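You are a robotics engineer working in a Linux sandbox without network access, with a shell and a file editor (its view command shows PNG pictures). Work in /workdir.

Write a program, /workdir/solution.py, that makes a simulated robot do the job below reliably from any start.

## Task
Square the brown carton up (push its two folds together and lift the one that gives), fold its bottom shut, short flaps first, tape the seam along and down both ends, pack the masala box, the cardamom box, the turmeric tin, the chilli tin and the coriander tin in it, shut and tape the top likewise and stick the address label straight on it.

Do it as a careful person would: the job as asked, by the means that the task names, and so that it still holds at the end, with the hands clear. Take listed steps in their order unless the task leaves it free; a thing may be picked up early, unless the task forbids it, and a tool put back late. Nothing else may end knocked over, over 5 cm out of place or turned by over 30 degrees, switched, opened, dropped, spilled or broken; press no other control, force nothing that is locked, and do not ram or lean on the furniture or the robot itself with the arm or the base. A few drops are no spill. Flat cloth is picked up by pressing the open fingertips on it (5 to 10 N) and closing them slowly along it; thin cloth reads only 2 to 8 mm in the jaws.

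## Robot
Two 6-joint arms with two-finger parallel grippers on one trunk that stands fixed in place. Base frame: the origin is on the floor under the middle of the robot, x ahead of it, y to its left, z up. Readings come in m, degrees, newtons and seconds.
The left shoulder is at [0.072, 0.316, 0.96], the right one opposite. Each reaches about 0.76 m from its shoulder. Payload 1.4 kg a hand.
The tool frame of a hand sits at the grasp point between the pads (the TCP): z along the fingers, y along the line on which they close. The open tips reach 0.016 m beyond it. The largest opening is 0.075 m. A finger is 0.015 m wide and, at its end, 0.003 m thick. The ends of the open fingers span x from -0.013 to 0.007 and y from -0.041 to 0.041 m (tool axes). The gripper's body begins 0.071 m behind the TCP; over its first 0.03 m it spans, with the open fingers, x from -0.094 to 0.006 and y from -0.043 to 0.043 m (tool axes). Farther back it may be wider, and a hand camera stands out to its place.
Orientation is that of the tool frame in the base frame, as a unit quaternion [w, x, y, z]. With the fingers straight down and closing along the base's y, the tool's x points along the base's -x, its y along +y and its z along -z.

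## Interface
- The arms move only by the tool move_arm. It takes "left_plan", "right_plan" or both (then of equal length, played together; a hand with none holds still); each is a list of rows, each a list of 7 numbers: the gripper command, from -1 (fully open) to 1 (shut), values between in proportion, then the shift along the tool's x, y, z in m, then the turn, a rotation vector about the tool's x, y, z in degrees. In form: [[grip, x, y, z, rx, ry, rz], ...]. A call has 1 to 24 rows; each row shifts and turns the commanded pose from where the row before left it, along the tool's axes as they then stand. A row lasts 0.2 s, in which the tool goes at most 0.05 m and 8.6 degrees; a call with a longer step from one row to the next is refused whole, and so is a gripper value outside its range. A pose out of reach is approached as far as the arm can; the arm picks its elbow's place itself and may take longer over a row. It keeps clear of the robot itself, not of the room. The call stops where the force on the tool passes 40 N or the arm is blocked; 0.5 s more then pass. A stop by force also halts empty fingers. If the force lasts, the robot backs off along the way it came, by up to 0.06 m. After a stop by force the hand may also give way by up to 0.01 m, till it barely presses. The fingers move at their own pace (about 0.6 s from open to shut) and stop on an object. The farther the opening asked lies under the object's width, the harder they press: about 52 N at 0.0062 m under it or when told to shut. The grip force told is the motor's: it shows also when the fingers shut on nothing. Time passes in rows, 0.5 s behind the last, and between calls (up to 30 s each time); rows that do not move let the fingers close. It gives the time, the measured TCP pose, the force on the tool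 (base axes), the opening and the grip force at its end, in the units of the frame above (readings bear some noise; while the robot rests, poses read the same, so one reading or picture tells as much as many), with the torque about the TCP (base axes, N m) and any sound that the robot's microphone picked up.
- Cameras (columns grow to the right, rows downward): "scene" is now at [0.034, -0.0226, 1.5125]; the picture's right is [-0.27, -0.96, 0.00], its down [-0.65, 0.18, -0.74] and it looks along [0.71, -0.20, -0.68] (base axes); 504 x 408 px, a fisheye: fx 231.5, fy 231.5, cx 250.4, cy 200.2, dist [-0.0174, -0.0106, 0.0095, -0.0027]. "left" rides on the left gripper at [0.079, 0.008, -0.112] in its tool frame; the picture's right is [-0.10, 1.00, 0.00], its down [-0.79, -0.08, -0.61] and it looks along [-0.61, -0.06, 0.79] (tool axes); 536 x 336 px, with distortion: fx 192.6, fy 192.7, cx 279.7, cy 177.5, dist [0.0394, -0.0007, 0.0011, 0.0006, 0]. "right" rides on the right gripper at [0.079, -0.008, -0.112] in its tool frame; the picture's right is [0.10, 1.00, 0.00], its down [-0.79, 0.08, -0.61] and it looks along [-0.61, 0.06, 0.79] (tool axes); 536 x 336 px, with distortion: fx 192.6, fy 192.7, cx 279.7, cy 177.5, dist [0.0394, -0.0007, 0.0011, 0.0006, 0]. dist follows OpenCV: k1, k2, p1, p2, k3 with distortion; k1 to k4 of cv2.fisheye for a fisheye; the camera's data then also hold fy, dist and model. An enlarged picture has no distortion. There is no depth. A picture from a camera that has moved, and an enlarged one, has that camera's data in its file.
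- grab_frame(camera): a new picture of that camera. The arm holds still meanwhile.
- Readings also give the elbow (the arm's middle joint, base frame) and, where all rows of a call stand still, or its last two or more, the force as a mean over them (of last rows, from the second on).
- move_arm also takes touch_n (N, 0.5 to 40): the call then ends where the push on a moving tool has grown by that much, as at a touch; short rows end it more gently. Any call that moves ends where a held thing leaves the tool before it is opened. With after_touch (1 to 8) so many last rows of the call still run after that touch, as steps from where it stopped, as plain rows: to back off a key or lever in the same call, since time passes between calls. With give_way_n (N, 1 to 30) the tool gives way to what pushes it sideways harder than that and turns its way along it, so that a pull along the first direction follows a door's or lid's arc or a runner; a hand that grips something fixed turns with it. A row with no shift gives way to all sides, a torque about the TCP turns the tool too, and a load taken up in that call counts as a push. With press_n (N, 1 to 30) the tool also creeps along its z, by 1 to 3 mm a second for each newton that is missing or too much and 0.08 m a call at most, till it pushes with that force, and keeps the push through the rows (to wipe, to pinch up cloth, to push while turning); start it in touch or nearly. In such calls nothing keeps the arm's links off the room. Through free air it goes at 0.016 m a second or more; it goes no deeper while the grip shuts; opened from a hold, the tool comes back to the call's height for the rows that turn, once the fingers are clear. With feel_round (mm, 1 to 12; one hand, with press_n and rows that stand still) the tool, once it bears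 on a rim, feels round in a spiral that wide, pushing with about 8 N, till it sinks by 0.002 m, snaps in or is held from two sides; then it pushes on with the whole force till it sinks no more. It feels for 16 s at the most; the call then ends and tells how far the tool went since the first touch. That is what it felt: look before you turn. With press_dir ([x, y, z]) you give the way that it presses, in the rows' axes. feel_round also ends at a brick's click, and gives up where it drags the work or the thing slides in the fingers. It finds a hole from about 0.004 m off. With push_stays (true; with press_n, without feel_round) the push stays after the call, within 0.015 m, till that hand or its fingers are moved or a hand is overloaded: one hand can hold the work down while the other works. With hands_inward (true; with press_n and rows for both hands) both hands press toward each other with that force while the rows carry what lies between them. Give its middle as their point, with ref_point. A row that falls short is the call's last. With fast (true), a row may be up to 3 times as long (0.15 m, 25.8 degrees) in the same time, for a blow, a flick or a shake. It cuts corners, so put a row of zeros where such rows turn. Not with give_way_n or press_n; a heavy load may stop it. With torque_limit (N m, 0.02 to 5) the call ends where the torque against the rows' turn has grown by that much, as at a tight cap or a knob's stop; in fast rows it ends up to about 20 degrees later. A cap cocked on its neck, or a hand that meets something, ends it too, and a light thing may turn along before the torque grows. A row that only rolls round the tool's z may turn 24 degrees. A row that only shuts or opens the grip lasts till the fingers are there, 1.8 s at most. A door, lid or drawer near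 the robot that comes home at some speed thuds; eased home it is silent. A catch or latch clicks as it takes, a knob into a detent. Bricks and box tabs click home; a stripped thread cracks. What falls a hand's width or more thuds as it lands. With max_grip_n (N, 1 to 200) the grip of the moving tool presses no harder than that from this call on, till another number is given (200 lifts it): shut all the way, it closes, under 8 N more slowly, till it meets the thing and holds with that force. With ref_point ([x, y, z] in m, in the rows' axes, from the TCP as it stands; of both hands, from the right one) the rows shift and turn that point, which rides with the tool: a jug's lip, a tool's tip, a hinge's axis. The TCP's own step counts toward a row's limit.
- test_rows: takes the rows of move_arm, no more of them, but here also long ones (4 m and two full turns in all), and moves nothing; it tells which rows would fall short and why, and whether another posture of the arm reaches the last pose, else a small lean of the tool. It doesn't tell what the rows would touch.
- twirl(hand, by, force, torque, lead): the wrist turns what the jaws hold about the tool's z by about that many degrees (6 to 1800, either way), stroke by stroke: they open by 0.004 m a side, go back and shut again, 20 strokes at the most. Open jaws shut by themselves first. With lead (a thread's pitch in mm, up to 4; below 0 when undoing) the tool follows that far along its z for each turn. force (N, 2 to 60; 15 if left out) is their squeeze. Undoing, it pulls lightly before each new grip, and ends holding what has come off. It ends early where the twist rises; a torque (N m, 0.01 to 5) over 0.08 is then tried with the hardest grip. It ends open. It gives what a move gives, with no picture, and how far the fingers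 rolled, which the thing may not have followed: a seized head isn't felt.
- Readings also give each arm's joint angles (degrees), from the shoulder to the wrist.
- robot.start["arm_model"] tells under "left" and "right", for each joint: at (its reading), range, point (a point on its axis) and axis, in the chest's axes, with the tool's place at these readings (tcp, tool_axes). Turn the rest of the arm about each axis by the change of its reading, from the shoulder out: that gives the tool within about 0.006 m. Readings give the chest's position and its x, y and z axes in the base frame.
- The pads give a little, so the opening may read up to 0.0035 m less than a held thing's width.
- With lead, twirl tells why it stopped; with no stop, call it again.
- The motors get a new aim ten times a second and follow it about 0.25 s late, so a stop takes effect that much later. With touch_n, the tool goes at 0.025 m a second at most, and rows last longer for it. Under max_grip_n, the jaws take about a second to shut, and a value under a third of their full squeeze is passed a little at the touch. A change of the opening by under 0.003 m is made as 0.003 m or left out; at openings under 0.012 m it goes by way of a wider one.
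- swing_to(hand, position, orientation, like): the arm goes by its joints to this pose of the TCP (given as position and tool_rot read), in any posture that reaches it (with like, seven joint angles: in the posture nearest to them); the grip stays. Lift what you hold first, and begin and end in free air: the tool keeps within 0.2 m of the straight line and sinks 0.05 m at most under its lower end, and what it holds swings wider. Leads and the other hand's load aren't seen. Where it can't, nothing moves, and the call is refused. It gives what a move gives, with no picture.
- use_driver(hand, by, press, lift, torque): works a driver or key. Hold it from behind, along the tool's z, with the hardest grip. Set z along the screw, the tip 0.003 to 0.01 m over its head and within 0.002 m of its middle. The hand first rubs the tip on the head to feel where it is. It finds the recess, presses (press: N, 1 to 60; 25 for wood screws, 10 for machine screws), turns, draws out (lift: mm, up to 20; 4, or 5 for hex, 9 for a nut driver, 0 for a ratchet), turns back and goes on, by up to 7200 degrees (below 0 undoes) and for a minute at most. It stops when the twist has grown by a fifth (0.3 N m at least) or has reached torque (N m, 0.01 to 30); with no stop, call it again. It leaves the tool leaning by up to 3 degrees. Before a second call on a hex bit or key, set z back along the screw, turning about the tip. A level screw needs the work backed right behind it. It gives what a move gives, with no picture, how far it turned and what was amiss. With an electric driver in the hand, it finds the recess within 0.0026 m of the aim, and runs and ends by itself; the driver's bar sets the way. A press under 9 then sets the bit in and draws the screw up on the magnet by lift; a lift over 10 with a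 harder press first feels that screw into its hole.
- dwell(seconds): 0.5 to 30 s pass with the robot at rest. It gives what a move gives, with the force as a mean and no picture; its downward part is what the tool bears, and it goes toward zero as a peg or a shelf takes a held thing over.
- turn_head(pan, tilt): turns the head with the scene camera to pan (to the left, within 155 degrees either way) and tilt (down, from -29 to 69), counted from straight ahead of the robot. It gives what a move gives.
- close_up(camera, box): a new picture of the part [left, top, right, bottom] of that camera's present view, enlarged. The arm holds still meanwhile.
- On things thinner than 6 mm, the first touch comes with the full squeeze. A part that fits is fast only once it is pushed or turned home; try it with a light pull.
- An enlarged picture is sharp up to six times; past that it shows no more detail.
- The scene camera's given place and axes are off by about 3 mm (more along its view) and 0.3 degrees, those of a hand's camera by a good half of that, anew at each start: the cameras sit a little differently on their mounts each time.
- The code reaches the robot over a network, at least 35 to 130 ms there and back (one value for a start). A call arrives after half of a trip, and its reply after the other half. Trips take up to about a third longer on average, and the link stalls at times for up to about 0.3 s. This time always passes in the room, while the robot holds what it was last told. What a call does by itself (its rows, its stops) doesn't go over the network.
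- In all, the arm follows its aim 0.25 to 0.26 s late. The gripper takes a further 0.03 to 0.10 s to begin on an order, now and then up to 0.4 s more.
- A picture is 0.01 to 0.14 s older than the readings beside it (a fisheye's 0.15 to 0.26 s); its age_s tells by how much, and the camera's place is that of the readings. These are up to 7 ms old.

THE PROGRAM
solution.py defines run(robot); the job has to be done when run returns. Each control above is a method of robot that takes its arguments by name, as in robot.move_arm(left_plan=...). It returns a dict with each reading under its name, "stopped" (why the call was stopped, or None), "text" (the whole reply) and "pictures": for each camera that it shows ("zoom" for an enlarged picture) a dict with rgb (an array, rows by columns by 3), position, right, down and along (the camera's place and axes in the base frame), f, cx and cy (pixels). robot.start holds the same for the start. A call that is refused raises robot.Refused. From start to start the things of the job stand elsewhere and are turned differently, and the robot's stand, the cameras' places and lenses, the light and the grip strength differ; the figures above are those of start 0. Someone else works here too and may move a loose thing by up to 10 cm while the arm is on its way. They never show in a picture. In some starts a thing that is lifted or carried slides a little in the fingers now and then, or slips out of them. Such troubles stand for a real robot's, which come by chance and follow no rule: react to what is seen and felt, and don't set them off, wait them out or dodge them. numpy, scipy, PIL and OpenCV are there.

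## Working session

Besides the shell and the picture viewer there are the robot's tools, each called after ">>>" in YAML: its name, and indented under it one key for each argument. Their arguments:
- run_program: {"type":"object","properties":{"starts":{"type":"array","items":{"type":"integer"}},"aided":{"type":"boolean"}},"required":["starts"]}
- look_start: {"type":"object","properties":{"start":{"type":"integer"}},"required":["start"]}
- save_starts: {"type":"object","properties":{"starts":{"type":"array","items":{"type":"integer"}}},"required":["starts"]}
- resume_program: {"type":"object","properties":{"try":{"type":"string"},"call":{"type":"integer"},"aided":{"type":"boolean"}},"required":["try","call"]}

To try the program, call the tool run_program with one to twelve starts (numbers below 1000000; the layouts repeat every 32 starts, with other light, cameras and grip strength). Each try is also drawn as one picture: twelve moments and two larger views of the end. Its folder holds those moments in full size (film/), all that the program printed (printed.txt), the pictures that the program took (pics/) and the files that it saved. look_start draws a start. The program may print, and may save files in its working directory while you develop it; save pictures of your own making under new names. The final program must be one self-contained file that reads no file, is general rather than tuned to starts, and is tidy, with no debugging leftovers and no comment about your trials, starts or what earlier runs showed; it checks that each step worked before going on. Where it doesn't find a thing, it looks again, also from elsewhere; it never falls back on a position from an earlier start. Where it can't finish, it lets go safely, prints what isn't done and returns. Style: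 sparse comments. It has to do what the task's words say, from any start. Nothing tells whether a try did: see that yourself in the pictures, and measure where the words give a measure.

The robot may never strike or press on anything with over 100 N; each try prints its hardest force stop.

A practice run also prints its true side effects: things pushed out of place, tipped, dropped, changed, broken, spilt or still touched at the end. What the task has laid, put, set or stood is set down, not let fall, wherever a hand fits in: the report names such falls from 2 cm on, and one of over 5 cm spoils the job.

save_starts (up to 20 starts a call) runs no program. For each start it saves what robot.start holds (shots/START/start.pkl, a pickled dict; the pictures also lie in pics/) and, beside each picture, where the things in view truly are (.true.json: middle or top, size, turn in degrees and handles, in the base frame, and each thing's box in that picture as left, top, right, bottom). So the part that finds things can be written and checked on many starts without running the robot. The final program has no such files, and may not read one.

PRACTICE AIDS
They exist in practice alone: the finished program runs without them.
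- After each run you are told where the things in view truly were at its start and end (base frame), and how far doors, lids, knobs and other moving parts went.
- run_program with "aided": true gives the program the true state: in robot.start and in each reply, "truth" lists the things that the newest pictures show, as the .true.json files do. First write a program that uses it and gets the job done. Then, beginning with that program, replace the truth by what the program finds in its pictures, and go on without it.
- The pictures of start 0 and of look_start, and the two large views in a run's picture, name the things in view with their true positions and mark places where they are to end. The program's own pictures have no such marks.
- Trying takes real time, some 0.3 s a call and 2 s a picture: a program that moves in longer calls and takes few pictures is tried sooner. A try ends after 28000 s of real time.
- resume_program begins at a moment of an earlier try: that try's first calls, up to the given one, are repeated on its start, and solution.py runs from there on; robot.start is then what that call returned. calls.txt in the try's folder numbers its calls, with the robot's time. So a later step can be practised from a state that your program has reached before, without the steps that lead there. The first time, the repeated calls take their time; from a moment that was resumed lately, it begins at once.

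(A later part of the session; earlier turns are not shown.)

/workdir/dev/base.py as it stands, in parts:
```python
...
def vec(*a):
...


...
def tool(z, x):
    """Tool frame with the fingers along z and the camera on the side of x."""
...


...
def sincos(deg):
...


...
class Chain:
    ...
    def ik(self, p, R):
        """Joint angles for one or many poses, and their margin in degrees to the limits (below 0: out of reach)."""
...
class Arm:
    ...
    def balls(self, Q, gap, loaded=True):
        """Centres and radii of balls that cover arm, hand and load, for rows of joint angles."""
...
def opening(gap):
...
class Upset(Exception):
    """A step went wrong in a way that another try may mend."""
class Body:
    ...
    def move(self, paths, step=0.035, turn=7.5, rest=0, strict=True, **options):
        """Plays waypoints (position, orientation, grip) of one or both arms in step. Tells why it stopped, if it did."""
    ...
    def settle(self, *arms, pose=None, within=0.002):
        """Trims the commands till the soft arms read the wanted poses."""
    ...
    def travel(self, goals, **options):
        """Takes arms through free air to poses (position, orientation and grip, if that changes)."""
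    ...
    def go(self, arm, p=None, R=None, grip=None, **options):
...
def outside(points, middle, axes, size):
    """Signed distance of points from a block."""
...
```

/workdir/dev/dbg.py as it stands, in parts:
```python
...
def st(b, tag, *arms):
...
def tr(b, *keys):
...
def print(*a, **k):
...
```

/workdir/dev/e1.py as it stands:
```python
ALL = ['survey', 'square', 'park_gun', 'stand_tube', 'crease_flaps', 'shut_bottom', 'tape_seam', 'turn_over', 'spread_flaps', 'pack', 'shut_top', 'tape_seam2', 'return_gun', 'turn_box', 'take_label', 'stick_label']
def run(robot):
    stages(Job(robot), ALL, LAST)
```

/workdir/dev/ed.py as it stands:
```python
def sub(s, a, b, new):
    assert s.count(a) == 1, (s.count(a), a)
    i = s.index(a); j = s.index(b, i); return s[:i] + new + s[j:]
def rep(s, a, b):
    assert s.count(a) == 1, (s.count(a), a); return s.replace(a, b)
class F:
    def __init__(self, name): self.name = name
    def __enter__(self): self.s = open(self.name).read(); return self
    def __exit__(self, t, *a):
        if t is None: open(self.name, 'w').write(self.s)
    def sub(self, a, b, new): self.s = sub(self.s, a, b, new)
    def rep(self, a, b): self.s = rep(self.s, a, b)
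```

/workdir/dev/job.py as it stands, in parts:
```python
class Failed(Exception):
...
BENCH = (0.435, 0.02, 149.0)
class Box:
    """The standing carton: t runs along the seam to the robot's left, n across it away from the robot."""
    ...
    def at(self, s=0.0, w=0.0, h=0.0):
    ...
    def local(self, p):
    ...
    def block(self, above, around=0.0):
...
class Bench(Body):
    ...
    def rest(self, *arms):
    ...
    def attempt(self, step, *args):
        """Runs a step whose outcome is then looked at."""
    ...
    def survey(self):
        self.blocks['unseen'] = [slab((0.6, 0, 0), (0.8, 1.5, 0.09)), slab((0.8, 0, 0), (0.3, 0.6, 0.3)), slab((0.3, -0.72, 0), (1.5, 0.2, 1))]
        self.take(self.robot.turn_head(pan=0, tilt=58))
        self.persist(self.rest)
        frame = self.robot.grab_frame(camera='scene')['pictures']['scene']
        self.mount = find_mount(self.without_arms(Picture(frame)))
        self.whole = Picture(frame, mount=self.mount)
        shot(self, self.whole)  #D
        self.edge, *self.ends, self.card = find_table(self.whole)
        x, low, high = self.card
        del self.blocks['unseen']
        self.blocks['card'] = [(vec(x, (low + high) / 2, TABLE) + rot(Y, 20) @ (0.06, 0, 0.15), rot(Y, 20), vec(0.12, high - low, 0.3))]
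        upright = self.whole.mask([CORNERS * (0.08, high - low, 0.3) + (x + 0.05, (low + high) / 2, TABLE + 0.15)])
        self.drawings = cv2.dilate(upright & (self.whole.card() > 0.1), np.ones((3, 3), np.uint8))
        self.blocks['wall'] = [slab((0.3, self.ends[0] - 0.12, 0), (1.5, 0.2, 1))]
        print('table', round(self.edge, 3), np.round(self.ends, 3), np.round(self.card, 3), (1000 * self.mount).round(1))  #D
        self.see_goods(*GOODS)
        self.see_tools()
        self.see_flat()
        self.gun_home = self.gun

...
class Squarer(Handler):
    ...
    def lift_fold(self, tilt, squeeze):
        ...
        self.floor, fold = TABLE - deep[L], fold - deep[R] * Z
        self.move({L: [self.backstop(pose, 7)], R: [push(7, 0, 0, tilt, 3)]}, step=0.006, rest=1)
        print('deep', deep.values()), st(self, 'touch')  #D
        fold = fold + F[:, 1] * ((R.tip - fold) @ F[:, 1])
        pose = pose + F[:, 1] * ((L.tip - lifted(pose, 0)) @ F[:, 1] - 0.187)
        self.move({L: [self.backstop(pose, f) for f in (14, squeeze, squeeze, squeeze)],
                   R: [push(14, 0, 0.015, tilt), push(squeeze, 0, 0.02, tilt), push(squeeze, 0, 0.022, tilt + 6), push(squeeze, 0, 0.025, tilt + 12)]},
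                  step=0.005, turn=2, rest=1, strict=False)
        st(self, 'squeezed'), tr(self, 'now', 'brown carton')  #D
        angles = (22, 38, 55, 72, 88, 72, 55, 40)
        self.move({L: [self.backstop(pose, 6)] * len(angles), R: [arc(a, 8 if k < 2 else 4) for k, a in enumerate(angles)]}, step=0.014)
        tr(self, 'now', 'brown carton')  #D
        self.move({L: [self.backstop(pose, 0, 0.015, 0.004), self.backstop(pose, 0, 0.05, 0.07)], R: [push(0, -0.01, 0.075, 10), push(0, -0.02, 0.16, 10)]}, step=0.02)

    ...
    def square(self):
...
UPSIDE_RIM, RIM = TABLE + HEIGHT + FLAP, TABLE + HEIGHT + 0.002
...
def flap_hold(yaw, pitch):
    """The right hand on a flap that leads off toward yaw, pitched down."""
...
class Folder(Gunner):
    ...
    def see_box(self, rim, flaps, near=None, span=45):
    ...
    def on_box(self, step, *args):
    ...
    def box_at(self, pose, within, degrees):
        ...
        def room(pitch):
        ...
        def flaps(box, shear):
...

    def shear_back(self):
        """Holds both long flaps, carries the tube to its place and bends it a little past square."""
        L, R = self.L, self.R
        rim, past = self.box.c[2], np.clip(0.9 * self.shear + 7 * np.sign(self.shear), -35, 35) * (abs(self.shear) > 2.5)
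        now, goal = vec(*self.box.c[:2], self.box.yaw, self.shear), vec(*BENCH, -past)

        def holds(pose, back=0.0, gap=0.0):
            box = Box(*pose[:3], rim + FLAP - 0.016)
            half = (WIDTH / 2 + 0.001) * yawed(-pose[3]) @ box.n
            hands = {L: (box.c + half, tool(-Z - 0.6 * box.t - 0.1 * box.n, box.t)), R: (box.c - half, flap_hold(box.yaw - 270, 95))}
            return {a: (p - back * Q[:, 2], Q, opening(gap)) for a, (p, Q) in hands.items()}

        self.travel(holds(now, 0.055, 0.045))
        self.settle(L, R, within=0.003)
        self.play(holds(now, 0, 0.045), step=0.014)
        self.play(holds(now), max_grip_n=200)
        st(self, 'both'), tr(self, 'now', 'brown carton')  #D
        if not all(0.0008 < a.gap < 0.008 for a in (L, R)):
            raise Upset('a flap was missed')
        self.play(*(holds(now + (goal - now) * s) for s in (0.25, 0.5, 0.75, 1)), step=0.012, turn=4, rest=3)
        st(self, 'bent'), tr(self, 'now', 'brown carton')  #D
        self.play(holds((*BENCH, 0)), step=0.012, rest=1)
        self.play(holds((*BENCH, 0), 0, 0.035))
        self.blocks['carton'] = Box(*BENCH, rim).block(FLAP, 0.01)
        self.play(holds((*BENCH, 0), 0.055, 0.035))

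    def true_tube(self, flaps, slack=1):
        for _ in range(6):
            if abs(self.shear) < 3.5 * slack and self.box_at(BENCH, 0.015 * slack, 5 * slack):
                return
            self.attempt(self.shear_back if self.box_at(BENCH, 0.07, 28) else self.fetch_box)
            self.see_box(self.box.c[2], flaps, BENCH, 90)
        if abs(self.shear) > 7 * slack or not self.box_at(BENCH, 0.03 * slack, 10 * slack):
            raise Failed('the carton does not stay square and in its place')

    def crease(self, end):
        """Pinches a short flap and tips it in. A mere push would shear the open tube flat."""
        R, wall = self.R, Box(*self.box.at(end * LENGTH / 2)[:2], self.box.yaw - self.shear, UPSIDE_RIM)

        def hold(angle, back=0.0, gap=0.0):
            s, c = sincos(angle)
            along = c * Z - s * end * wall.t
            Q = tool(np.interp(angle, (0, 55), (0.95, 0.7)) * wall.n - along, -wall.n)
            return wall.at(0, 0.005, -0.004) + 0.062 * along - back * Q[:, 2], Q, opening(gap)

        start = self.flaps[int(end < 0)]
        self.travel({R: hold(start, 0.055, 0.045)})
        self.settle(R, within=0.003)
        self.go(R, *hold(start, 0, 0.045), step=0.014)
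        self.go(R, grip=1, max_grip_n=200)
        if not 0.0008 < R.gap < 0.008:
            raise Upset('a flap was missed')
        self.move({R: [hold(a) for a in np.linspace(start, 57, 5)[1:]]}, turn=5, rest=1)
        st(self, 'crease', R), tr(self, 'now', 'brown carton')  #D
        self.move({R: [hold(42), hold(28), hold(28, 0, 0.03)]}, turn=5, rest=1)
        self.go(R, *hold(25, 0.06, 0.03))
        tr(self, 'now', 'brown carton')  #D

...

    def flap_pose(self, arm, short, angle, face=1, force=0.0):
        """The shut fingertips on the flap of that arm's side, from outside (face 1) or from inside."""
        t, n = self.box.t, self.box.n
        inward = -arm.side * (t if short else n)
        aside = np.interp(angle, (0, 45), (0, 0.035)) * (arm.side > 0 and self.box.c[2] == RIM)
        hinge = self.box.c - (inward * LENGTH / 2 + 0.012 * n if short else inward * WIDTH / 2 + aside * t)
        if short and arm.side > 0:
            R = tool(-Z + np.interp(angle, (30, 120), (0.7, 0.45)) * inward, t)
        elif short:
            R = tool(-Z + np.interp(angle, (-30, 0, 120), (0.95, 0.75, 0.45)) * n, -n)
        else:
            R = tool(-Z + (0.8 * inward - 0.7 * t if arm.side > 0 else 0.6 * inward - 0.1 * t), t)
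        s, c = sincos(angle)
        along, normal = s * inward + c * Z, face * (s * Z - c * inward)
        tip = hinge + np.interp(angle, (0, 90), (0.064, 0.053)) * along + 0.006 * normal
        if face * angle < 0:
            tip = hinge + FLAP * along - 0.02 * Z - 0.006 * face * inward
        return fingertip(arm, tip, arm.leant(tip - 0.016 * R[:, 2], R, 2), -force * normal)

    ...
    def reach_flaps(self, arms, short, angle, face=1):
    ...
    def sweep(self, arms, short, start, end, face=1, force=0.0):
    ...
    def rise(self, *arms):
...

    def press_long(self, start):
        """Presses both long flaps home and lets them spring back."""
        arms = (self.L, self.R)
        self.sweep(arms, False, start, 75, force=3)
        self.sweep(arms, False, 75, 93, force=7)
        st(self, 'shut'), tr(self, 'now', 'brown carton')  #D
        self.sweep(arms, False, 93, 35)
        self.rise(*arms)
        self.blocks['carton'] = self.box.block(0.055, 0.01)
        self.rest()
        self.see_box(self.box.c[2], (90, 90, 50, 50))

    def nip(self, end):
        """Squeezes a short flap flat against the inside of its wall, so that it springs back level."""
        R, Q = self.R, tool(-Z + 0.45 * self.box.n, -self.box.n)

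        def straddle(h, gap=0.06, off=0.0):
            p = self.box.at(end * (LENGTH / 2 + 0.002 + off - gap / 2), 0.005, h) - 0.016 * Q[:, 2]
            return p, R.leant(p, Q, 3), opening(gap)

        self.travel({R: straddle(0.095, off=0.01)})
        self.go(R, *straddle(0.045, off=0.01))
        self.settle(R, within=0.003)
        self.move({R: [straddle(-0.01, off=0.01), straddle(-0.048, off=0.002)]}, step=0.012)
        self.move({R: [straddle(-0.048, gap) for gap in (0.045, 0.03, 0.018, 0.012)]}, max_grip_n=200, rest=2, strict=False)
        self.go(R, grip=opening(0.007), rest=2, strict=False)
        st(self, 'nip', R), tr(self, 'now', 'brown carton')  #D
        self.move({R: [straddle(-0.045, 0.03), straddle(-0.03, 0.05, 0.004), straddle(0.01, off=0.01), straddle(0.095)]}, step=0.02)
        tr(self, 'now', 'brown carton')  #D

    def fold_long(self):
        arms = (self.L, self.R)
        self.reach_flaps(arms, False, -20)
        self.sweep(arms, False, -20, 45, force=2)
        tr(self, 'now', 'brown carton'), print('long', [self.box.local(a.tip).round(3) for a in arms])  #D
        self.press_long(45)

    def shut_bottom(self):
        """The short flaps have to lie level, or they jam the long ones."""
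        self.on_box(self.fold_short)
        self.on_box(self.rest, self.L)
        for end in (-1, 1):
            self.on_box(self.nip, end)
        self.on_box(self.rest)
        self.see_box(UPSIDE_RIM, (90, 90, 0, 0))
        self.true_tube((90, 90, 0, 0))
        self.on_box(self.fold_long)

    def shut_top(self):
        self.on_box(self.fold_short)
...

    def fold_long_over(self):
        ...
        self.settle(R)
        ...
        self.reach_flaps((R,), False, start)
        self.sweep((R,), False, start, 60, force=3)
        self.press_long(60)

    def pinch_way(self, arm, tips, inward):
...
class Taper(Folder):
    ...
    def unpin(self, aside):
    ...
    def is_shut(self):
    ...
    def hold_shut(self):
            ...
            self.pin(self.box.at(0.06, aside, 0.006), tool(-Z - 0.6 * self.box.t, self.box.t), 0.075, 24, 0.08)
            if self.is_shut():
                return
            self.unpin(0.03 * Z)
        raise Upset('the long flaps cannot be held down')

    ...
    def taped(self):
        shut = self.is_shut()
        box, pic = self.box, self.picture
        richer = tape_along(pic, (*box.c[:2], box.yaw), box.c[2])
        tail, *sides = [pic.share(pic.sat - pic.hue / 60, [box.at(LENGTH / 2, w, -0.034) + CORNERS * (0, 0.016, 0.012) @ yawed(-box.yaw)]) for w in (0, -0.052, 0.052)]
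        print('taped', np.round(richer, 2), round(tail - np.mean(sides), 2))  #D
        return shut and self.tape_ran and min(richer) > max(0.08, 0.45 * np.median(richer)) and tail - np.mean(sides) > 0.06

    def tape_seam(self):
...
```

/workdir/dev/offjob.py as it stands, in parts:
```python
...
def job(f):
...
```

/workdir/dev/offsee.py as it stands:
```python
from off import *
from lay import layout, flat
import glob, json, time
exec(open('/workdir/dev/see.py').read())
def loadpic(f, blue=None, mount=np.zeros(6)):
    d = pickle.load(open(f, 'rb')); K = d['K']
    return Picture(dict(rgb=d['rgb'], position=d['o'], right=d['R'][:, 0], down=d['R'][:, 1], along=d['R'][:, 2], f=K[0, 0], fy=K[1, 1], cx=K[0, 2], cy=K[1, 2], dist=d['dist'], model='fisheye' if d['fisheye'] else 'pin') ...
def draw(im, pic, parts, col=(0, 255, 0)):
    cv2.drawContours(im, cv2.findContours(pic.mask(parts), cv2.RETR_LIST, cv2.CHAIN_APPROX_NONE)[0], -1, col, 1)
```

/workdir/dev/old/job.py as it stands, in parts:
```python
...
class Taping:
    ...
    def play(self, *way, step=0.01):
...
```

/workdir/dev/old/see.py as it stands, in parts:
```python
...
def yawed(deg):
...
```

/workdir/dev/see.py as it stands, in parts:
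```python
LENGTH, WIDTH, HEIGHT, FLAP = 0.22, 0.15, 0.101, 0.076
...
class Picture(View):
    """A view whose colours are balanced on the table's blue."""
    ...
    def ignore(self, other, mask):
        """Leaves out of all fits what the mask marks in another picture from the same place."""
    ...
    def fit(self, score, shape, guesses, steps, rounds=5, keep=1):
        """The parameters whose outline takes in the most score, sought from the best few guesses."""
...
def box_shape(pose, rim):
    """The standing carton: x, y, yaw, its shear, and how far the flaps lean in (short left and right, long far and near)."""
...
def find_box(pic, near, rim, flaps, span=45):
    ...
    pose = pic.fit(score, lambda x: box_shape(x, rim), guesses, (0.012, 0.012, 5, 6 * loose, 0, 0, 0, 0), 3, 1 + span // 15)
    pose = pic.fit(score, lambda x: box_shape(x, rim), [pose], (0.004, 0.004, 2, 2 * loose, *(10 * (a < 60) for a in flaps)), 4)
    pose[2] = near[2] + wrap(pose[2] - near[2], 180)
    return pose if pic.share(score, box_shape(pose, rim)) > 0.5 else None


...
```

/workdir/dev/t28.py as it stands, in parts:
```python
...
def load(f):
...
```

View /tmp/m.png

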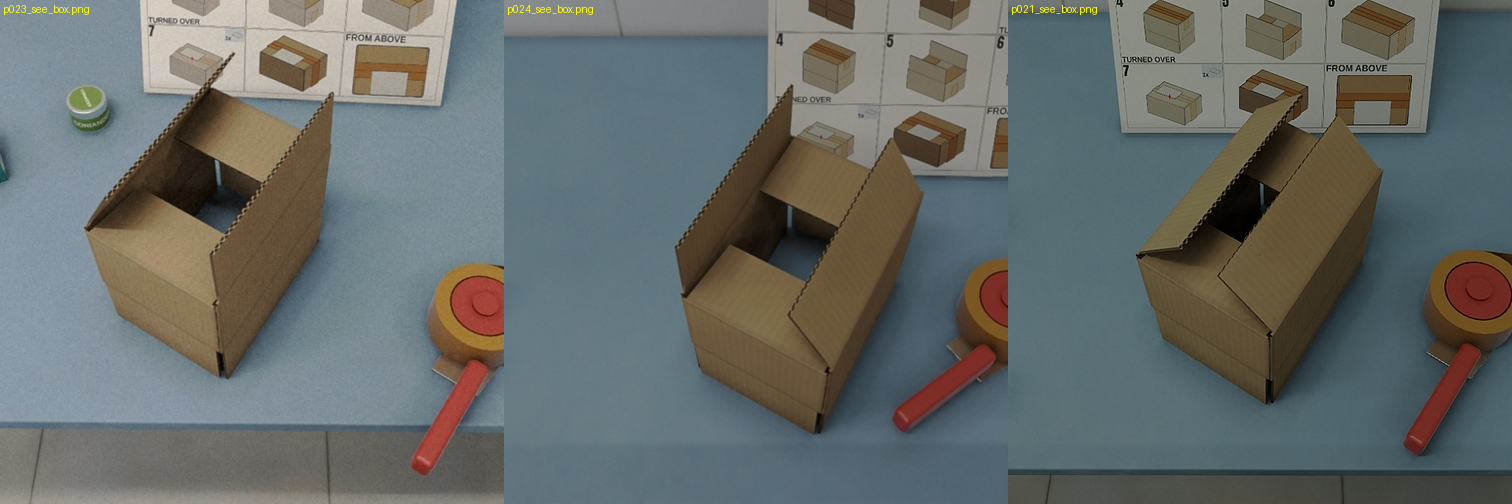

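```bash
cd /workdir; grep -h -A2 "^   shut l" runs/0[6-9]*/log.txt | grep -v "^--" | paste - - - | awk '{split($4,a,","); split($6,b,","); split($8,c,","); split($14,d,","); split($16,e,","); split($18,f,","); printf "L z%s e%s F%s | R z%s e%s F%s |", a[3],b[3],c[3],d[3],e[3],f[3]; for(i=22;i<=NF;i++) if ($i ~ /^(bbf|fbf|btf|ftf)/) printf " %s",$i; print ""}' | sort | uniq | head -70; grep -h "^   nip" runs/0[6-9]*/log.txt | awk '{print $NF}' | sort -n | uniq -c | tr '\n' ' '
```

```text
L z e F | R z e F | bbf=-20 fbf=-17 ftf=-0
L z e F | R z e F | bbf=-4 btf=0 fbf=-10
L z e F | R z e F | bbf=56 fbf=1 ftf=-4
L z e F | R z e F | bbf=82 fbf=81 ftf=0
L z852 e10 F6 | R z862 e19 F7 | bbf=90 btf=87 fbf=90 ftf=90
L z854 e13 F5 | R z863 e18 F7 | bbf=90 btf=83 fbf=90 ftf=83
L z855 e13 F6 | R z859 e16 F6 | bbf=90 btf=90 fbf=90 ftf=87
L z855 e16 F10 | R z861 e20 F6 | bbf=90 btf=85 fbf=90 ftf=90
L z858 e16 F12 | R z865 e21 F7 | bbf=90 btf=86 fbf=90 ftf=90
L z860 e20 F7 | R z858 e17 F6 | bbf=90 btf=89 fbf=90 ftf=85
L z913 e2 F1 | R z926 e3 F0 | btf=-22 fbf=-17
L z918 e2 F2 | R z924 e6 F4 | bbf=45
L z928 e12 F4 | R z934 e16 F4 | bbf=89 fbf=87
L z929 e13 F6 | R z935 e18 F7 | bbf=84 fbf=82
L z931 e14 F11 | R z931 e14 F5 | bbf=83 fbf=90 ftf=-3
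L z931 e14 F6 | R z932 e14 F12 | bbf=90 btf=-2 fbf=86
L z931 e15 F9 | R z932 e14 F6 | bbf=82 fbf=90
L z932 e16 F14 | R z935 e17 F14 | bbf=91 fbf=90
L z932 e16 F7 | R z917 e-1 F-1 | fbf=59
L z935 e19 F15 | R z939 e22 F22 | bbf=90 fbf=90
L z940 e23 F21 | R z934 e17 F22 | bbf=91 fbf=90
L z940 e23 F22 | R z934 e17 F24 | bbf=90 fbf=90
      1 7.0       2 7.3       1 7.7       2 7.8       1 7.9       1 8.0       2 8.1       3 8.2       1 8.4       1 8.5       2 8.6       3 8.9       1 9.1       1 9.2       2 9.4       2 9.9       1 10.0       1 10.7 
```

```bash
cd /workdir/dev; for f in base see job; do cp $f.py old/${f}_c11.py; done; python3 - <<'EOF'
from ed import *
with F('job.py') as f:
    f.sub('''    def shear_back(self):''', '''    def true_tube(self''', '''    def long_holds(self, pose, back=0.0, gap=0.0):
        """Each hand on the upright long flap of its side, with the carton at x, y, yaw and shear."""
        box = Box(*pose[:3], self.box.c[2] + FLAP - 0.016)
        half = (WIDTH / 2 + 0.001) * yawed(-pose[3]) @ box.n
        hands = {self.L: (box.c + half, tool(-Z - 0.6 * box.t - 0.1 * box.n, box.t)), self.R: (box.c - half, flap_hold(box.yaw - 270, 95))}
        return {a: (p - back * Q[:, 2], Q, opening(gap)) for a, (p, Q) in hands.items()}

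    def take_long(self, arms, gap):
        def holds(*more):
            return {a: self.long_holds((*self.box.c[:2], self.box.yaw, self.shear), *more)[a] for a in arms}

        self.travel(holds(0.055, gap))
        self.settle(*arms, within=0.003)
        self.play(holds(0, gap), step=0.014)
        self.play(holds(), max_grip_n=200)
        st(self, 'both', *arms), tr(self, 'now', 'brown carton')  #D
        if not all(0.0008 < a.gap < 0.008 for a in arms):
            raise Upset('a flap was missed')

    def leave_long(self, arms, pose):
        for back in (0, 0.055):
            self.move({a: [self.long_holds(pose, back, 0.035)[a]] for a in arms})

    def shear_back(self):
        """Holds both long flaps, carries the tube to its place and bends it a little past square."""
        arms, past = (self.L, self.R), np.clip(0.9 * self.shear + 7 * np.sign(self.shear), -35, 35) * (abs(self.shear) > 2.5)
        now, goal = vec(*self.box.c[:2], self.box.yaw, self.shear), vec(*BENCH, -past)
        self.take_long(arms, 0.045)
        self.play(*(self.long_holds(now + (goal - now) * s) for s in (0.25, 0.5, 0.75, 1)), step=0.012, turn=4, rest=3)
        st(self, 'bent'), tr(self, 'now', 'brown carton')  #D
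        self.play(self.long_holds((*BENCH, 0)), step=0.012, rest=1)
        self.blocks['carton'] = Box(*BENCH, self.box.c[2]).block(FLAP, 0.01)
        self.leave_long(arms, (*BENCH, 0))

''')
    f.sub('''    def press_long(self, start):''', '''    def nip(self, end):''', '''    def press_long(self, start):
        """Presses both long flaps home and lets them spring back."""
        arms = (self.L, self.R)
        self.sweep(arms, False, start, 75, force=3)
        self.sweep(arms, False, 75, 93, force=7)
        st(self, 'shut'), tr(self, 'now', 'brown carton')  #D
        home = all(a.p[2] - a.cp[2] > 0.007 for a in arms)
        self.sweep(arms, False, 93, 35)
        self.rise(*arms)
        if not home:
            raise Upset('a long flap has not gone home')
        self.blocks['carton'] = self.box.block(0.055, 0.01)
        self.rest()
        self.see_box(self.box.c[2], (90, 90, 50, 50))

''')
    f.sub('''    def fold_long(self):''', '''    def shut_bottom(self):''', '''    def fold_long(self):
        """The empty carton would slide from under a push, so one hand holds it while the other folds."""
        far, near = self.flaps[2:]
        holder, folder = (self.L, self.R) if far < near - 15 else (self.R, self.L)
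        if min(far, near) < 28:
            self.take_long((holder,), 0.07)
            self.reach_flaps((folder,), False, -20)
            self.sweep((folder,), False, -20, 60, force=2)
            tr(self, 'now', 'brown carton')  #D
            self.sweep((folder,), False, 60, 93, force=8)
            st(self, 'first'), tr(self, 'now', 'brown carton')  #D
            self.leave_long((holder,), (*self.box.c[:2], self.box.yaw, self.shear))
        arms = (holder,) if min(far, near) < 28 else (holder, folder)
        self.reach_flaps(arms, False, -20)
        self.sweep(arms, False, -20, 75, force=2)
        tr(self, 'now', 'brown carton')  #D
        self.press_long(75)

''')
    f.rep('''        self.sweep(arms, False, start, 75, force=3)
        self.sweep(arms, False, 75, 93, force=7)
''', '''        self.sweep(arms, False, start, 93, force=7)
''')
    f.rep('''        self.sweep((R,), False, start, 60, force=3)
        self.press_long(60)
''', '''        self.sweep((R,), False, start, 75, force=3)
        self.press_long()
''')
    f.rep("self.press_long(75)", "self.press_long()")
    f.rep("def press_long(self, start):", "def press_long(self):")
    f.rep("self.sweep(arms, False, start, 93, force=7)", "self.sweep(arms, False, 75, 93, force=7)")
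    f.rep('''            if self.is_shut():
                return
            self.unpin(0.03 * Z)
''', '''            shut = self.is_shut()
            if not self.box_at(BENCH, 0.04, 13):
                raise Upset('the carton has slid away')
            if shut:
                return
            self.unpin(0.03 * Z)
''')
with F('see.py') as f:
    f.rep('''    pose = pic.fit(score, lambda x: box_shape(x, rim), [pose], (0.004, 0.004, 2, 2 * loose, *(10 * (a < 60) for a in flaps)), 4)
''', '''    guesses = [pose] + [(*pose[:6], a, b) for a in (0, 25, 50) for b in (0, 25, 50) if min(flaps[:2]) > 60 > max(flaps[2:])]
    pose = pic.fit(score, lambda x: box_shape(x, rim), guesses, (0.004, 0.004, 2, 2 * loose, *(10 * (a < 60) for a in flaps)), 4, 3)
''')
EOF
cat > t52.py <<'EOF'
from t28 import *
import sys
for f in sys.argv[1:]:
    d = f.rsplit('/', 1)[0]
    m = pickle.load(open(sorted(glob.glob(d + '/mark_*'))[0], 'rb'))[2]
    w = Picture.__new__(Picture); w.__dict__.update(m['whole'])
    pic = load(f[:-4]).ignore(w, m['drawings'])
    T = {t['name'].replace('brown carton ', ''): t['now'] for t in pic.truth if 'now' in t}
    if T.get('left bottom flap', 0) < 80 or max(T['front bottom flap'], T['back bottom flap']) > 80: continue
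    out = []
    for fl in ((90, 90, 0, 0), (90, 90, 50, 50)):
        t0 = time.time(); pose = find_box(pic, vec(*BENCH), UPSIDE_RIM, fl); out.append(None if pose is None else (pose * (1000, 1000, 1, 1, 1, 1, 1, 1)).round()[[0, 1, 2, 6, 7]])
    print(f[14:], round(T['front bottom flap']), round(T['back bottom flap']), *out, round(time.time() - t0, 1))
EOF
python3 t52.py /workdir/runs/098*/p02*see_box.png /workdir/runs/096*/p0[23]*see_box.png
```

```text
(no output)
```

```bash
cd /workdir/dev; python3 - <<'EOF'
import pickle
d=pickle.load(open('/workdir/runs/098_start101/p023_see_box.pkl','rb'))
print([(t['name'],t.get('now')) for t in d['truth'] or []])
EOF
sed -i "s/if T.get('left bottom flap', 0) < 80 or max(T\['front bottom flap'\], T\['back bottom flap'\]) > 80: continue/if not T or T.get('left bottom flap', 0) < 80 or max(T['front bottom flap'], T['back bottom flap']) > 80: continue/" t52.py
```

```text
[('brown carton', None), ('masala box', None), ('brown carton inside', None), ('cardamom box', None), ('turmeric tin', None), ('chilli tin', None), ('coriander tin', None), ('address label', None)]
```

```bash
cd /workdir/dev; sed -i "/T = {t/d; /if not T or/d; s/round(T\['front bottom flap'\]), round(T\['back bottom flap'\]), //" t52.py; python3 t52.py /workdir/runs/098_start101/p02[1-4]*see_box.png /workdir/runs/098_start102/p02[2-5]*see_box.png /workdir/runs/098_start103/p02[01]*see_box.png
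```

```text
098_start101/p021_see_box.png [441.  -1. 144.  -1.   0.] [442.  -2. 144.   0.   0.] 0.5
098_start101/p022_see_box.png [437.   8. 149.   0.  -1.] [437.   8. 149.   0.  -1.] 0.5
098_start101/p023_see_box.png [464.  47. 150.  28.   4.] [464.  47. 150.  28.   4.] 0.5
098_start101/p024_see_box.png [433.  20. 150.  30.   2.] [433.  20. 149.  29.   2.] 0.4
098_start102/p022_see_box.png [437.   2. 147.  -4.   0.] [438.   2. 147.  -4.   0.] 0.5
098_start102/p023_see_box.png [442.  16. 150.  -2.  -2.] [442.  16. 150.  -3.  -2.] 0.6
098_start102/p024_see_box.png [405. -36. 152.   2.  34.] [405. -36. 152.   1.  35.] 0.6
098_start102/p025_see_box.png [438.  23. 151.   0.  38.] [439.  23. 151.   1.  36.] 0.6
098_start103/p020_see_box.png [438.  15. 150.  -1.  -2.] [439.  15. 150.  -1.  -2.] 0.5
098_start103/p021_see_box.png [437.  10. 149.  49.  56.] [436.  10. 150.  48.  52.] 0.3
```

```bash
cd /workdir/dev; ./upto shut_bottom
```

```text
(no output)
```

>>> resume_program:
  try: "098_start101"
  call: 183
  aided: true

```text
start 101: the program ran to its end; ended at 701 s after 154 calls; force stops 2, the hardest at 45 N; side effects: none; picture: runs/099_start101/film.png
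truly, at the start (base frame, m): brown carton middle [0.434, 0.035, 0.742], turned -76.0 degrees; masala box middle [0.543, 0.263, 0.758], turned 146.0 degrees; brown carton inside top [0.391, 0.025, 0.818], turned -76.0 degrees; cardamom box middle [0.637, 0.371, 0.758], turned -158.0 degrees; turmeric tin middle [0.398, 0.257, 0.76], turned 32.0 degrees; chilli tin middle [0.363, 0.367, 0.76], turned 143.0 degrees; coriander tin middle [0.716, 0.237, 0.76], turned -154.0 degrees; address label middle [0.404, -0.446, 0.815], turned -85.0 degrees; brown carton back bottom flap middle [0.383, -0.131, 0.751], turned to 0.0 degrees (shut 90.0, open 0.0); brown carton front bottom flap middle [0.348, 0.015, 0.742], turned to 0.0 degrees (shut 90.0, open 0.0); brown carton left bottom flap middle [0.344, 0.05, 0.748], turned to 0.0 degrees (shut 90.0, open 0.0); brown carton back wall middle [0.469, -0.11, 0.751], turned to 178.0 degrees (shut 90.0, open 0.0); brown carton left wall middle [0.426, 0.07, 0.748], turned to 2.0 degrees (shut 90.0, open 0.0); brown carton back top flap middle [0.556, -0.09, 0.751], turned to 0.0 degrees (shut 90.0, open 0.0); brown carton front top flap middle [0.521, 0.056, 0.742], turned to 0.0 degrees (shut 90.0, open 0.0); brown carton left top flap middle [0.509, 0.089, 0.748], turned to 0.0 degrees (shut 90.0, open 0.0)
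truly, at the end (base frame, m): brown carton middle [0.393, 0.187, 0.866], turned 151.0 degrees; masala box middle [0.5, 0.423, 0.758], turned -165.0 degrees; brown carton inside top [0.356, 0.12, 0.911], turned 151.0 degrees; cardamom box middle [0.637, 0.371, 0.758], turned -158.0 degrees; turmeric tin middle [0.406, 0.503, 0.76], turned 71.0 degrees; chilli tin middle [0.359, 0.409, 0.76], turned 150.0 degrees; coriander tin middle [0.716, 0.237, 0.76], turned -154.0 degrees; address label middle [0.404, -0.446, 0.815], turned -85.0 degrees
truly, parts that move: brown carton back bottom flap turns from 90 (shut) to 0 (open) degrees: 0 at the start, -30 to 6.9 on the way, -8.3 at the end; brown carton front bottom flap turns from 90 (shut) to 0 (open) degrees: 0 at the start, -6.2 to 83.8 on the way, 48.9 at the end; brown carton left bottom flap turns from 90 (shut) to 0 (open) degrees: 0 at the start, -1 to 172 on the way, 95.5 at the end; brown carton back wall turns from 90 (shut) to 0 (open) degrees: 178 at the start, 45 to 178 on the way, 92.6 at the end; brown carton left wall turns from 90 (shut) to 0 (open) degrees: 2 at the start, 2 to 135 on the way, 87.4 at the end; brown carton back top flap turns from 90 (shut) to 0 (open) degrees: 0 at the start, -1.8 to 7.8 on the way, -0.7 at the end; brown carton front top flap turns from 90 (shut) to 0 (open) degrees: 0 at the start, -2.8 to 9.5 on the way, 8.7 at the end; brown carton left top flap turns from 90 (shut) to 0 (open) degrees: 0 at the start, -1.4 to 1.2 on the way, 1.1 at the end
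```

```bash
cd /workdir; ./lg1 099 101 "lbf=96" 60
```

```text
 T: bc 491,52,870/144/90 lbf=96
 T: bc 492,62,866/142/90 lbf=96
seen box 444,3 142,0,90,90,0,-1 err -1,1 -0.1 90
 both l t476 494,64,981 e 3,2,4 F 3,0,5 gap 2.6
 both r t476 396,-62,975 e -1,-4,-2 F 0,0,1 gap 2.9
 T: bc 487,55,866/141/90 fbf=-3 lbf=96 rbf=97
 bent l t478 483,85,982 e 9,0,5 F 6,-2,5 gap 2.6
 bent r t478 400,-51,976 e 4,-6,0 F 3,3,4 gap 2.6
 T: bc 478,75,867/148/90 fbf=-4 lbf=96 rbf=97
seen box 436,13 148,0,90,90,1,-2 err -3,3 0.2 90
 both r t507 397,-50,978 e 2,1,1 F -2,-3,0 gap 2.6
 T: bbf=-3 bc 480,76,866/148/90 lbf=96 rbf=97
 T: bbf=5 bc 462,47,867/148/91 fbf=14 lbf=96 rbf=97
 first l t519 458,59,918 e 16,3,4 F 3,8,9 gap 0.0
 first r t519 382,-74,976 e -14,-22,-1 F -3,-5,2 gap 2.6
 T: bbf=6 bc 458,44,866/149/90 lbf=96 rbf=97
 [t=529.0] STOP stopped in row 5 (right hand): the force on the tool passed its limit at 42 N 
UPSET fold_long () stopped in row 5 (right hand): the force on the tool passed its limit at 42 N 
seen box 335,47 161,0,90,90,1,-9 err -4,1 -0.2 90
 both r t558 314,-25,979 e 5,-1,2 F -2,-2,0 gap 2.6
 T: bbf=-3 bc 365,114,866/160/90 lbf=96 rbf=97
 T: bbf=4 bc 354,85,866/161/90 btf=8 fbf=21 lbf=96 rbf=97
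 first l t568 337,96,917 e 9,3,3 F 1,10,9 gap 0.0
 first r t568 303,-54,977 e -7,-29,0 F 0,-3,6 gap 2.6
 T: bbf=7 bc 348,75,866/162/90 fbf=7 lbf=96 rbf=97
 [t=579.4] STOP stopped in row 8 (right hand): the force on the tool passed its limit at 45 N 
UPSET fold_long () stopped in row 8 (right hand): the force on the tool passed its limit at 45 N 
seen box 304,45 154,0,90,90,7,-9 err -4,2 -0.0 90
 both r t608 270,-22,976 e 0,2,-1 F 1,3,1 gap 2.6
 T: bc 341,109,867/153/90 fbf=7 lbf=96 rbf=96
 T: bc 341,109,866/153/90 fbf=7 lbf=96 rbf=96
 first l t619 303,66,941 e -1,-24,26 F -2,-4,12 gap 0.0
 first r t619 280,-2,979 e 10,21,2 F 2,3,-2 gap 2.6
 T: bbf=-11 bc 354,134,862/153/87 fbf=47 lbf=96 rbf=96
 T: bbf=-6 bc 378,150,866/143/90 fbf=48 lbf=96 rbf=96
 shut l t631 308,82,927 e 3,-7,10 F 0,-1,5 gap 0.0
 shut r t631 277,2,921 e -1,3,3 F 0,-1,1 gap 0.0
 T: bbf=-8 bc 375,151,866/145/90 fbf=46 lbf=96 rbf=96
UPSET fold_long () a long flap has not gone home
seen box 333,88 151,0,90,90,28,-8 err -5,2 -0.9 90
 both r t662 294,22,977 e -2,1,0 F -1,0,0 gap 2.6
 T: bbf=-3 bc 371,151,866/152/90 fbf=28 lbf=96 rbf=96
 T: bbf=-3 bc 372,150,866/152/90 fbf=53 lbf=96 rbf=96
 first l t673 337,119,930 e -1,-13,13 F 0,-1,6 gap 0.0
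 first r t673 296,26,978 e 0,4,1 F 1,1,0 gap 2.6
 T: bbf=-4 bc 374,154,866/152/90 fbf=82 ftf=7 lbf=96 rbf=96
 T: bbf=-8 bc 391,187,866/151/90 fbf=76 lbf=96 rbf=96
 shut l t685 341,124,926 e 3,-5,7 F 0,0,4 gap 0.0
 shut r t685 310,52,928 e 5,10,12 F 1,-2,11 gap 0.0
 T: bbf=-8 bc 392,189,866/151/90 fbf=73 lbf=96 rbf=96
seen box 351,122 151,0,90,90,48,-8 err -5,2 -0.1 90
== shut_bottom @337 t=701 cpu=18
```

```bash
cd /workdir; for f in runs/0[5-9]*/log.txt; do grep -B1 -A3 "^long \[" $f | head -5 | tr '\n' ' ' | sed "s/array//g; s/brown carton //g; s/  */ /g; s/\[(\[//; s/\])\]//; s/\]), (\[/ | /; s/shut . t[0-9]* [0-9,-]* //g; s/gap 0.0//g; s/bc [0-9,\/-]* //g; s/0\.0//g" | sed "s|^|${f:5:12} |" | cut -c1-200; echo; done | grep long; cat runs/099_start101/calls.txt | sed -n 1,5p
```

```text
076_start56/  truth: bbf=46 [0.499, 39, 0.866] 141.0 tilt 90 bw=93 fbf=15 ftf=-0 lbf=96 lw=87 rbf=96 rw=87 long -34, 51, 41 | -31, -46, 41 FAILED shut_bottom the long flaps are jammed truth: bbf=46 [0
077_start56/  truth: bbf=39 [0.484, 78, 0.866] 149.0 tilt 90 bw=93 fbf=37 ftf=0 lbf=96 lw=87 rbf=96 rw=87 long 0. , 39, 48 |  02, -4 , 46 shut l t485 [0.449 41 0.939] e [-1 -7 15] F [1 1 6]  shut r t4
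088_start64/  T: bbf=42 488,66,866/144/90 fbf=28 ftf=-3 lbf=97 rbf=96 long 03, 49, 46 |  06, -52, 4  e 3,-3,23 F 2,11,22  e 1,7,17 F -4,-8,24  T: bbf=90 488,67,866/144/90 fbf=90 lbf=97 rbf=96 
088_start65/  T: 504,-1,866/80/92 bw=133 fbf=-17 lbf=7 lw=47 rw=47 long -02, 37, 44 |  04, -36, 43 e 4,0,2 F 1,-1,1  e 3,1,3 F -3,-2,0  T: 511,-3,866/79/92 btf=-22 bw=132 fbf=-17 lbf=7 lw=48 rw=48 
088_start66/  T: bbf=38 481,63,866/145/90 fbf=34 lbf=96 rbf=94 long 0. , 43, 45 |  06, -48, 43 e 2,-10,15 F 1,0,9  e 9,13,14 F 2,2,6  T: bbf=82 481,63,866/145/90 fbf=90 lbf=96 rbf=94 
088_start67/  T: bbf=40 492,83,866/149/90 fbf=40 lbf=98 rbf=99 long 0. , 41, 43 | -01, -39, 47 e 2,-9,12 F -2,0,4  e 15,15,16 F 1,1,4  T: bbf=89 490,82,866/149/90 fbf=87 lbf=98 rbf=97 
096_start96/  T: bbf=42 490,89,866/147/90 fbf=46 lbf=96 rbf=98 long 03, 41, 46 |  01, -46, 4  e 2,-6,23 F 2,10,21  e 7,8,17 F -6,-9,22  T: bbf=91 490,89,866/147/90 fbf=90 lbf=96 rbf=98 
096_start97/  T: bbf=23 490,91,866/147/90 fbf=46 lbf=96 rbf=98 long 02, 44, 45 |  02, -5 , 42 e 3,-4,19 F 3,6,15  e 8,10,22 F -3,-7,22  T: bbf=90 490,91,866/147/90 fbf=90 lbf=96 rbf=98 
096_start98/  T: bbf=39 484,80,866/145/90 fbf=37 lbf=95 rbf=95 long 0. , 42, 44 | -02, -42, 45 e 0,-11,14 F 2,1,11  e 15,13,14 F 2,2,5  T: bbf=83 483,78,866/145/90 fbf=90 ftf=-3 lbf=95 rbf=95 
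096_start99/  T: bbf=36 493,82,866/148/90 fbf=39 lbf=97 rbf=98 long -0. , 4 , 46 |  04, -47, 41 e 2,-11,14 F 1,0,6  e 9,15,14 F 0,-2,12  T: bbf=90 494,84,866/148/90 btf=-2 fbf=86 lbf=97 rbf=98 
098_start100  T: bbf=42 476,76,866/148/90 fbf=36 lbf=96 rbf=96 long 02, 41, 43 |  0. , -39, 46 e 0,-11,13 F 0,-1,6  e 15,17,18 F 1,1,7  T: bbf=84 476,76,866/148/90 fbf=82 lbf=96 rbf=96 
098_start101  T: bbf=17 487,80,866/148/90 fbf=44 lbf=96 rbf=98 long -02, 45, 43 |  07, -52, 38 e 3,-10,16 F -1,-2,7  e -2,0,-1 F -4,-2,-1  T: 506,116,866/150/88 fbf=59 lbf=96 rbf=98 
098_start102  T: bbf=52 472,62,866/147/90 fbf=11 lbf=96 rbf=96 long -03, 45, 41 |  05, -46, 42 e -3,-4,2 F 0,1,2  e 8,9,6 F 0,0,4  T: bbf=45 439,26,867/151/90 lbf=96 rbf=96 
098_start103  T: bbf=39 477,73,866/149/90 fbf=36 lbf=98 rbf=99 long 01, 42, 43 |  04, -48, 43 e 4,-9,16 F 3,4,14  e 6,11,17 F 1,-2,14  T: bbf=91 477,73,866/149/90 fbf=90 lbf=98 rbf=99 
1 1.3 s turn_head
2 5.5 s move_arm
3 9.2 s move_arm
4 12.1 s move_arm
5 12.2 s grab_frame
```

```bash
cd /workdir/dev; cat > t53.py <<'EOF'
from offjob import *
b = job('/workdir/runs/098_start101/mark_183_crease_flaps.pkl'); L = b.L
for pose in (BENCH, (0.42, 0.0, 141), (0.45, 0.035, 157)):
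  box = Box(*pose, UPSIDE_RIM)
  for side in (1, -1):
    for p in (30, 40, 50):
      for flip in (1, -1):
        out = []
        for th in (0, 25, 45, 62):
            s, c = sincos(th); along = c * Z - s * side * box.n
            sp, cp = sincos(p)
            Q = tool(-box.t * cp - along * sp, flip * along)
            P = box.at(0.09, side * WIDTH / 2) + 0.062 * along
            q, m = L.chain.ik(P, Q)
            other = 0 if side > 0 else 32
            so, co = sincos(other); ao = co * Z + so * side * box.n
            blocks = [box.block(0.002)[0], (box.at(0, -side * WIDTH / 2) + ao * FLAP / 2, np.column_stack([box.t, np.cross(ao, box.t), ao]), vec(LENGTH, 0.004, FLAP))]
            cs, r = L.balls(q, 0.003 if th else 0.045)
            rm = [(outside(cs[0], *k) - r).min() for k in blocks]
            out.append('%3d %3d %3d %3d' % (m, 1000 * rm[0], 1000 * rm[1], 1000 * b.room(L, q[None], 0.003, ignore=('carton',))[0]))
        if pose is BENCH or flip > 0: print(pose[2], side, p, flip, ' | '.join(out))
EOF
python3 t53.py
```

```text
149.0 1 30 1 -58  32 103  32 | -42  26  80  32 | -26  18  59  32 |  -9   7  35  32
149.0 1 30 -1  38  48 103  32 |  35  42  61  32 |  32  30  12  32 |  29  18 -12  32
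149.0 1 40 1 -57  38 103  32 | -47  31  72  32 | -36  21  53  32 | -20  10  22  32
149.0 1 40 -1  49  46 103  32 |  46  40  58  32 |  42  29   6  32 |  28  17 -12  32
149.0 1 50 1 -56  43 103  32 | -53  36  65  32 | -48  25  40  32 | -39  13  20  32
149.0 1 50 -1  43  45 104  32 |  44  39  57  32 |  39  29   3  32 |  23  16 -13  32
149.0 -1 30 1 -45  32  68  32 | -30  26  53  32 | -16  18  38  32 |  -1   7  39  32
149.0 -1 30 -1  43  48  69  32 |  34  42  45  32 |  27  30   6  32 |  21  17  -9  32
149.0 -1 40 1 -42  38  69  32 | -32  31  48  32 | -20  21  30  32 |  -6  10  30  32
149.0 -1 40 -1  46  46  71  32 |  44  40  42  32 |  36  29   4  32 |  29  17 -13  32
149.0 -1 50 1 -40  43  70  32 | -35  36  43  32 | -27  25  21  32 | -15  13  20  32
149.0 -1 50 -1  40  45  72  32 |  46  39  41  32 |  47  29   4  32 |  34  16 -14  32
141 1 30 1 -52  32 103  32 | -37  26  80  32 | -21  18  59  32 |  -5   7  35  32
141 1 40 1 -50  38 103  32 | -40  31  72  32 | -28  21  53  32 | -13  10  22  32
141 1 50 1 -49  43 103  32 | -45  36  65  32 | -38  25  40  32 | -26  13  20  32
141 -1 30 1 -51  32  68  32 | -35  26  53  32 | -20  18  38  32 |  -4   7  39  32
141 -1 40 1 -48  38  69  32 | -38  31  48  32 | -26  21  30  32 | -11  10  30  32
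141 -1 50 1 -47  43  70  32 | -42  36  43  32 | -35  25  21  32 | -23  13  20  32
157 1 30 1 -59  32 103  32 | -48  26  80  32 | -33  17  59  32 | -15   7  35  32
157 1 40 1 -59  38 103  32 | -55  31  72  32 | -45  21  53  32 | -31  10  22  32
157 1 50 1 -58  43 103  32 | -61  36  65  32 | -60  25  40  32 | -56  13  20  32
157 -1 30 1 -40  32  68  32 | -25  26  53  32 | -12  18  38  32 |   1   7  39  32
157 -1 40 1 -35  38  69  32 | -26  31  48  32 | -15  21  30  32 |  -1  10  30  32
157 -1 50 1 -33  43  70  32 | -28  36  43  32 | -20  25  21  32 |  -7  13  20  32
```

```bash
cd /workdir/dev; sed -i 's/for p in (30, 40, 50)/for p in (12, 18, 24)/; s/for flip in (1, -1)/for flip in (-1,)/; s/if pose is BENCH or flip > 0: //; s/for th in (0, 25, 45, 62)/for th in (0, 45, 55, 65)/; s/box.at(0.09,/box.at(0.094,/; s/0.062 \* along/0.056 * along/' t53.py; python3 t53.py
```

```text
149.0 1 12 -1  18  45 104  32 |  14  28  30  32 |  14  20  16  32 |  10  10  10  32
149.0 1 18 -1  24  44 104  32 |  19  28  26  32 |  18  21   7  32 |  17  11   0  32
149.0 1 24 -1  30  43 104  32 |  24  27  19  32 |  23  20   2  32 |  22  12  -8  32
149.0 -1 12 -1  24  45  68  32 |  12  28  12  32 |  10  20  -1  32 |   7  10  -1  32
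149.0 -1 18 -1  30  44  68  32 |  16  28  11  32 |  13  21  -8  32 |  12  11  -8  32
149.0 -1 24 -1  35  43  68  32 |  20  27   8  32 |  17  20 -10  32 |  15  12 -10  32
141 1 12 -1  20  45 104  32 |  13  28  30  32 |  12  20  16  32 |   8  10  10  32
141 1 18 -1  26  44 104  32 |  17  28  26  32 |  16  21   7  32 |  14  11   0  32
141 1 24 -1  32  43 104  32 |  22  27  19  32 |  20  20   2  32 |  18  12  -8  32
141 -1 12 -1  21  45  68  28 |  13  28  12  28 |  11  20  -1  28 |   8  10  -1  28
141 -1 18 -1  27  44  68  32 |  17  28  11  32 |  15  21  -8  32 |  14  11  -8  32
141 -1 24 -1  33  43  68  32 |  22  27   8  32 |  19  20 -10  32 |  17  12 -10  32
157 1 12 -1  17  45 104  32 |  17  28  30  32 |  17  20  16  32 |  13  10  10  32
157 1 18 -1  23  44 104  32 |  23  28  26  32 |  22  21   7  32 |  22  11   0  32
157 1 24 -1  29  43 104  32 |  28  27  19  32 |  28  20   2  32 |  27  12  -8  32
157 -1 12 -1  29  45  68  32 |  14  28  12  32 |  11  20  -1  32 |   7  10  -1  32
157 -1 18 -1  34  44  68  32 |  17  28  11  32 |  14  21  -8  32 |  11  11  -8  32
157 -1 24 -1  40  43  68  32 |  21  27   8  32 |  17  20 -10  32 |  14  12 -10  32
```

```bash
cd /workdir/dev; cp old/job_c11.py job.py; python3 - <<'EOF'
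from ed import *
with F('job.py') as f:
    f.sub('''    def crease(self, end):''', '''    def flap_pose(self''', '''    def crease(self, k):
        """Pinches a flap and tips it in. A mere push would shear the empty tube flat or slide it away."""
        box, side, arm = self.box, (-1) ** k, self.R if k < 2 else self.L
        wall = Box(*box.at(side * LENGTH / 2)[:2], box.yaw - self.shear, UPSIDE_RIM)

        def hold(angle, back=0.0, gap=0.0):
            s, c = sincos(angle)
            along = c * Z - s * side * (wall.t if k < 2 else box.n)
            if k < 2:
                p, Q = wall.at(0, 0.005) + 0.062 * along, tool(np.interp(angle, (0, 55), (0.95, 0.7)) * wall.n - along, -wall.n)
            else:
                p, Q = box.at(0.088, side * WIDTH / 2) + 0.058 * along, tool(-box.t - 0.33 * along, -along)
            return p - 0.004 * Z - back * Q[:, 2], Q, opening(gap)

        self.travel({arm: hold(self.flaps[k], 0.06, 0.045)})
        self.settle(arm, within=0.003)
        self.go(arm, *hold(self.flaps[k], 0, 0.045), step=0.014)
        self.go(arm, grip=1, max_grip_n=200)
        if not 0.0008 < arm.gap < 0.008:
            raise Upset('a flap was missed')
        self.move({arm: [hold(a) for a in np.linspace(self.flaps[k], 57, 5)[1:]]}, turn=5, rest=1)
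        st(self, 'crease', arm), tr(self, 'now', 'brown carton')  #D
        self.move({arm: [hold(42), hold(28), hold(28, 0, 0.03)]}, turn=5, rest=1)
        self.go(arm, *hold(25, 0.06, 0.03))
        tr(self, 'now', 'brown carton')  #D

    def crease_till_set(self, k, flaps):
        self.flaps[k] = 0
        for _ in range(3):
            self.attempt(self.crease, k)
            self.see_box(UPSIDE_RIM, flaps)
            if self.flaps[k] > 12:
                return
        raise Failed('a flap does not fold')

    def crease_flaps(self):
        self.true_tube((0, 0, 0, 0), 4)
        self.crease_till_set(0, (20, 0, 0, 0))
        self.crease_till_set(1, (20, 20, 0, 0))
        self.true_tube((20, 20, 0, 0))

''')
    f.sub('''    def press_long(self, start):''', '''    def nip(self, end):''', '''    def press_long(self):
        """Presses both long flaps home and lets them spring back."""
        arms = (self.L, self.R)
        self.sweep(arms, False, 75, 93, force=7)
        st(self, 'shut'), tr(self, 'now', 'brown carton')  #D
        home = all(a.p[2] - a.cp[2] > 0.007 for a in arms)
        self.sweep(arms, False, 93, 35)
        self.rise(*arms)
        if not home:
            raise Upset('a long flap has not gone home')
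        self.blocks['carton'] = self.box.block(0.055, 0.01)
        self.rest()
        self.see_box(self.box.c[2], (90, 90, 50, 50))

''')
    f.sub('''    def fold_long(self):''', '''    def shut_top(self):''', '''    def fold_long(self):
        arms, start = (self.L, self.R), min(*self.flaps[2:], 30) - 22
        self.reach_flaps(arms, False, start)
        self.sweep(arms, False, start, 75, force=3)
        tr(self, 'now', 'brown carton'), print('long', [self.box.local(a.tip).round(3) for a in arms])  #D
        self.press_long()

    def shut_short(self):
        """The short flaps have to lie level, or they jam the long ones."""
        self.on_box(self.fold_short)
        self.on_box(self.rest, self.L)
        for end in (-1, 1):
            self.on_box(self.nip, end)
        self.on_box(self.rest)
        self.see_box(UPSIDE_RIM, (90, 90, 0, 0))
        self.true_tube((90, 90, 0, 0))

    def shut_bottom(self):
        for k in (2, 3):
            self.crease_till_set(k, (90, 90, 0, 0))
        self.on_box(self.fold_long)

''')
    f.rep('''        self.sweep((R,), False, start, 60, force=3)
        self.press_long(60)
''', '''        self.sweep((R,), False, start, 75, force=3)
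        self.press_long()
''')
    f.rep('''            if self.is_shut():
                return
            self.unpin(0.03 * Z)
''', '''            shut = self.is_shut()
            if not self.box_at(BENCH, 0.04, 13):
                raise Upset('the carton has slid away')
            if shut:
                return
            self.unpin(0.03 * Z)
''')
with F('e1.py') as f:
    f.rep("'crease_flaps', ", "'crease_flaps', 'shut_short', ")
EOF
./upto shut_bottom crease
```

```text
(no output)
```

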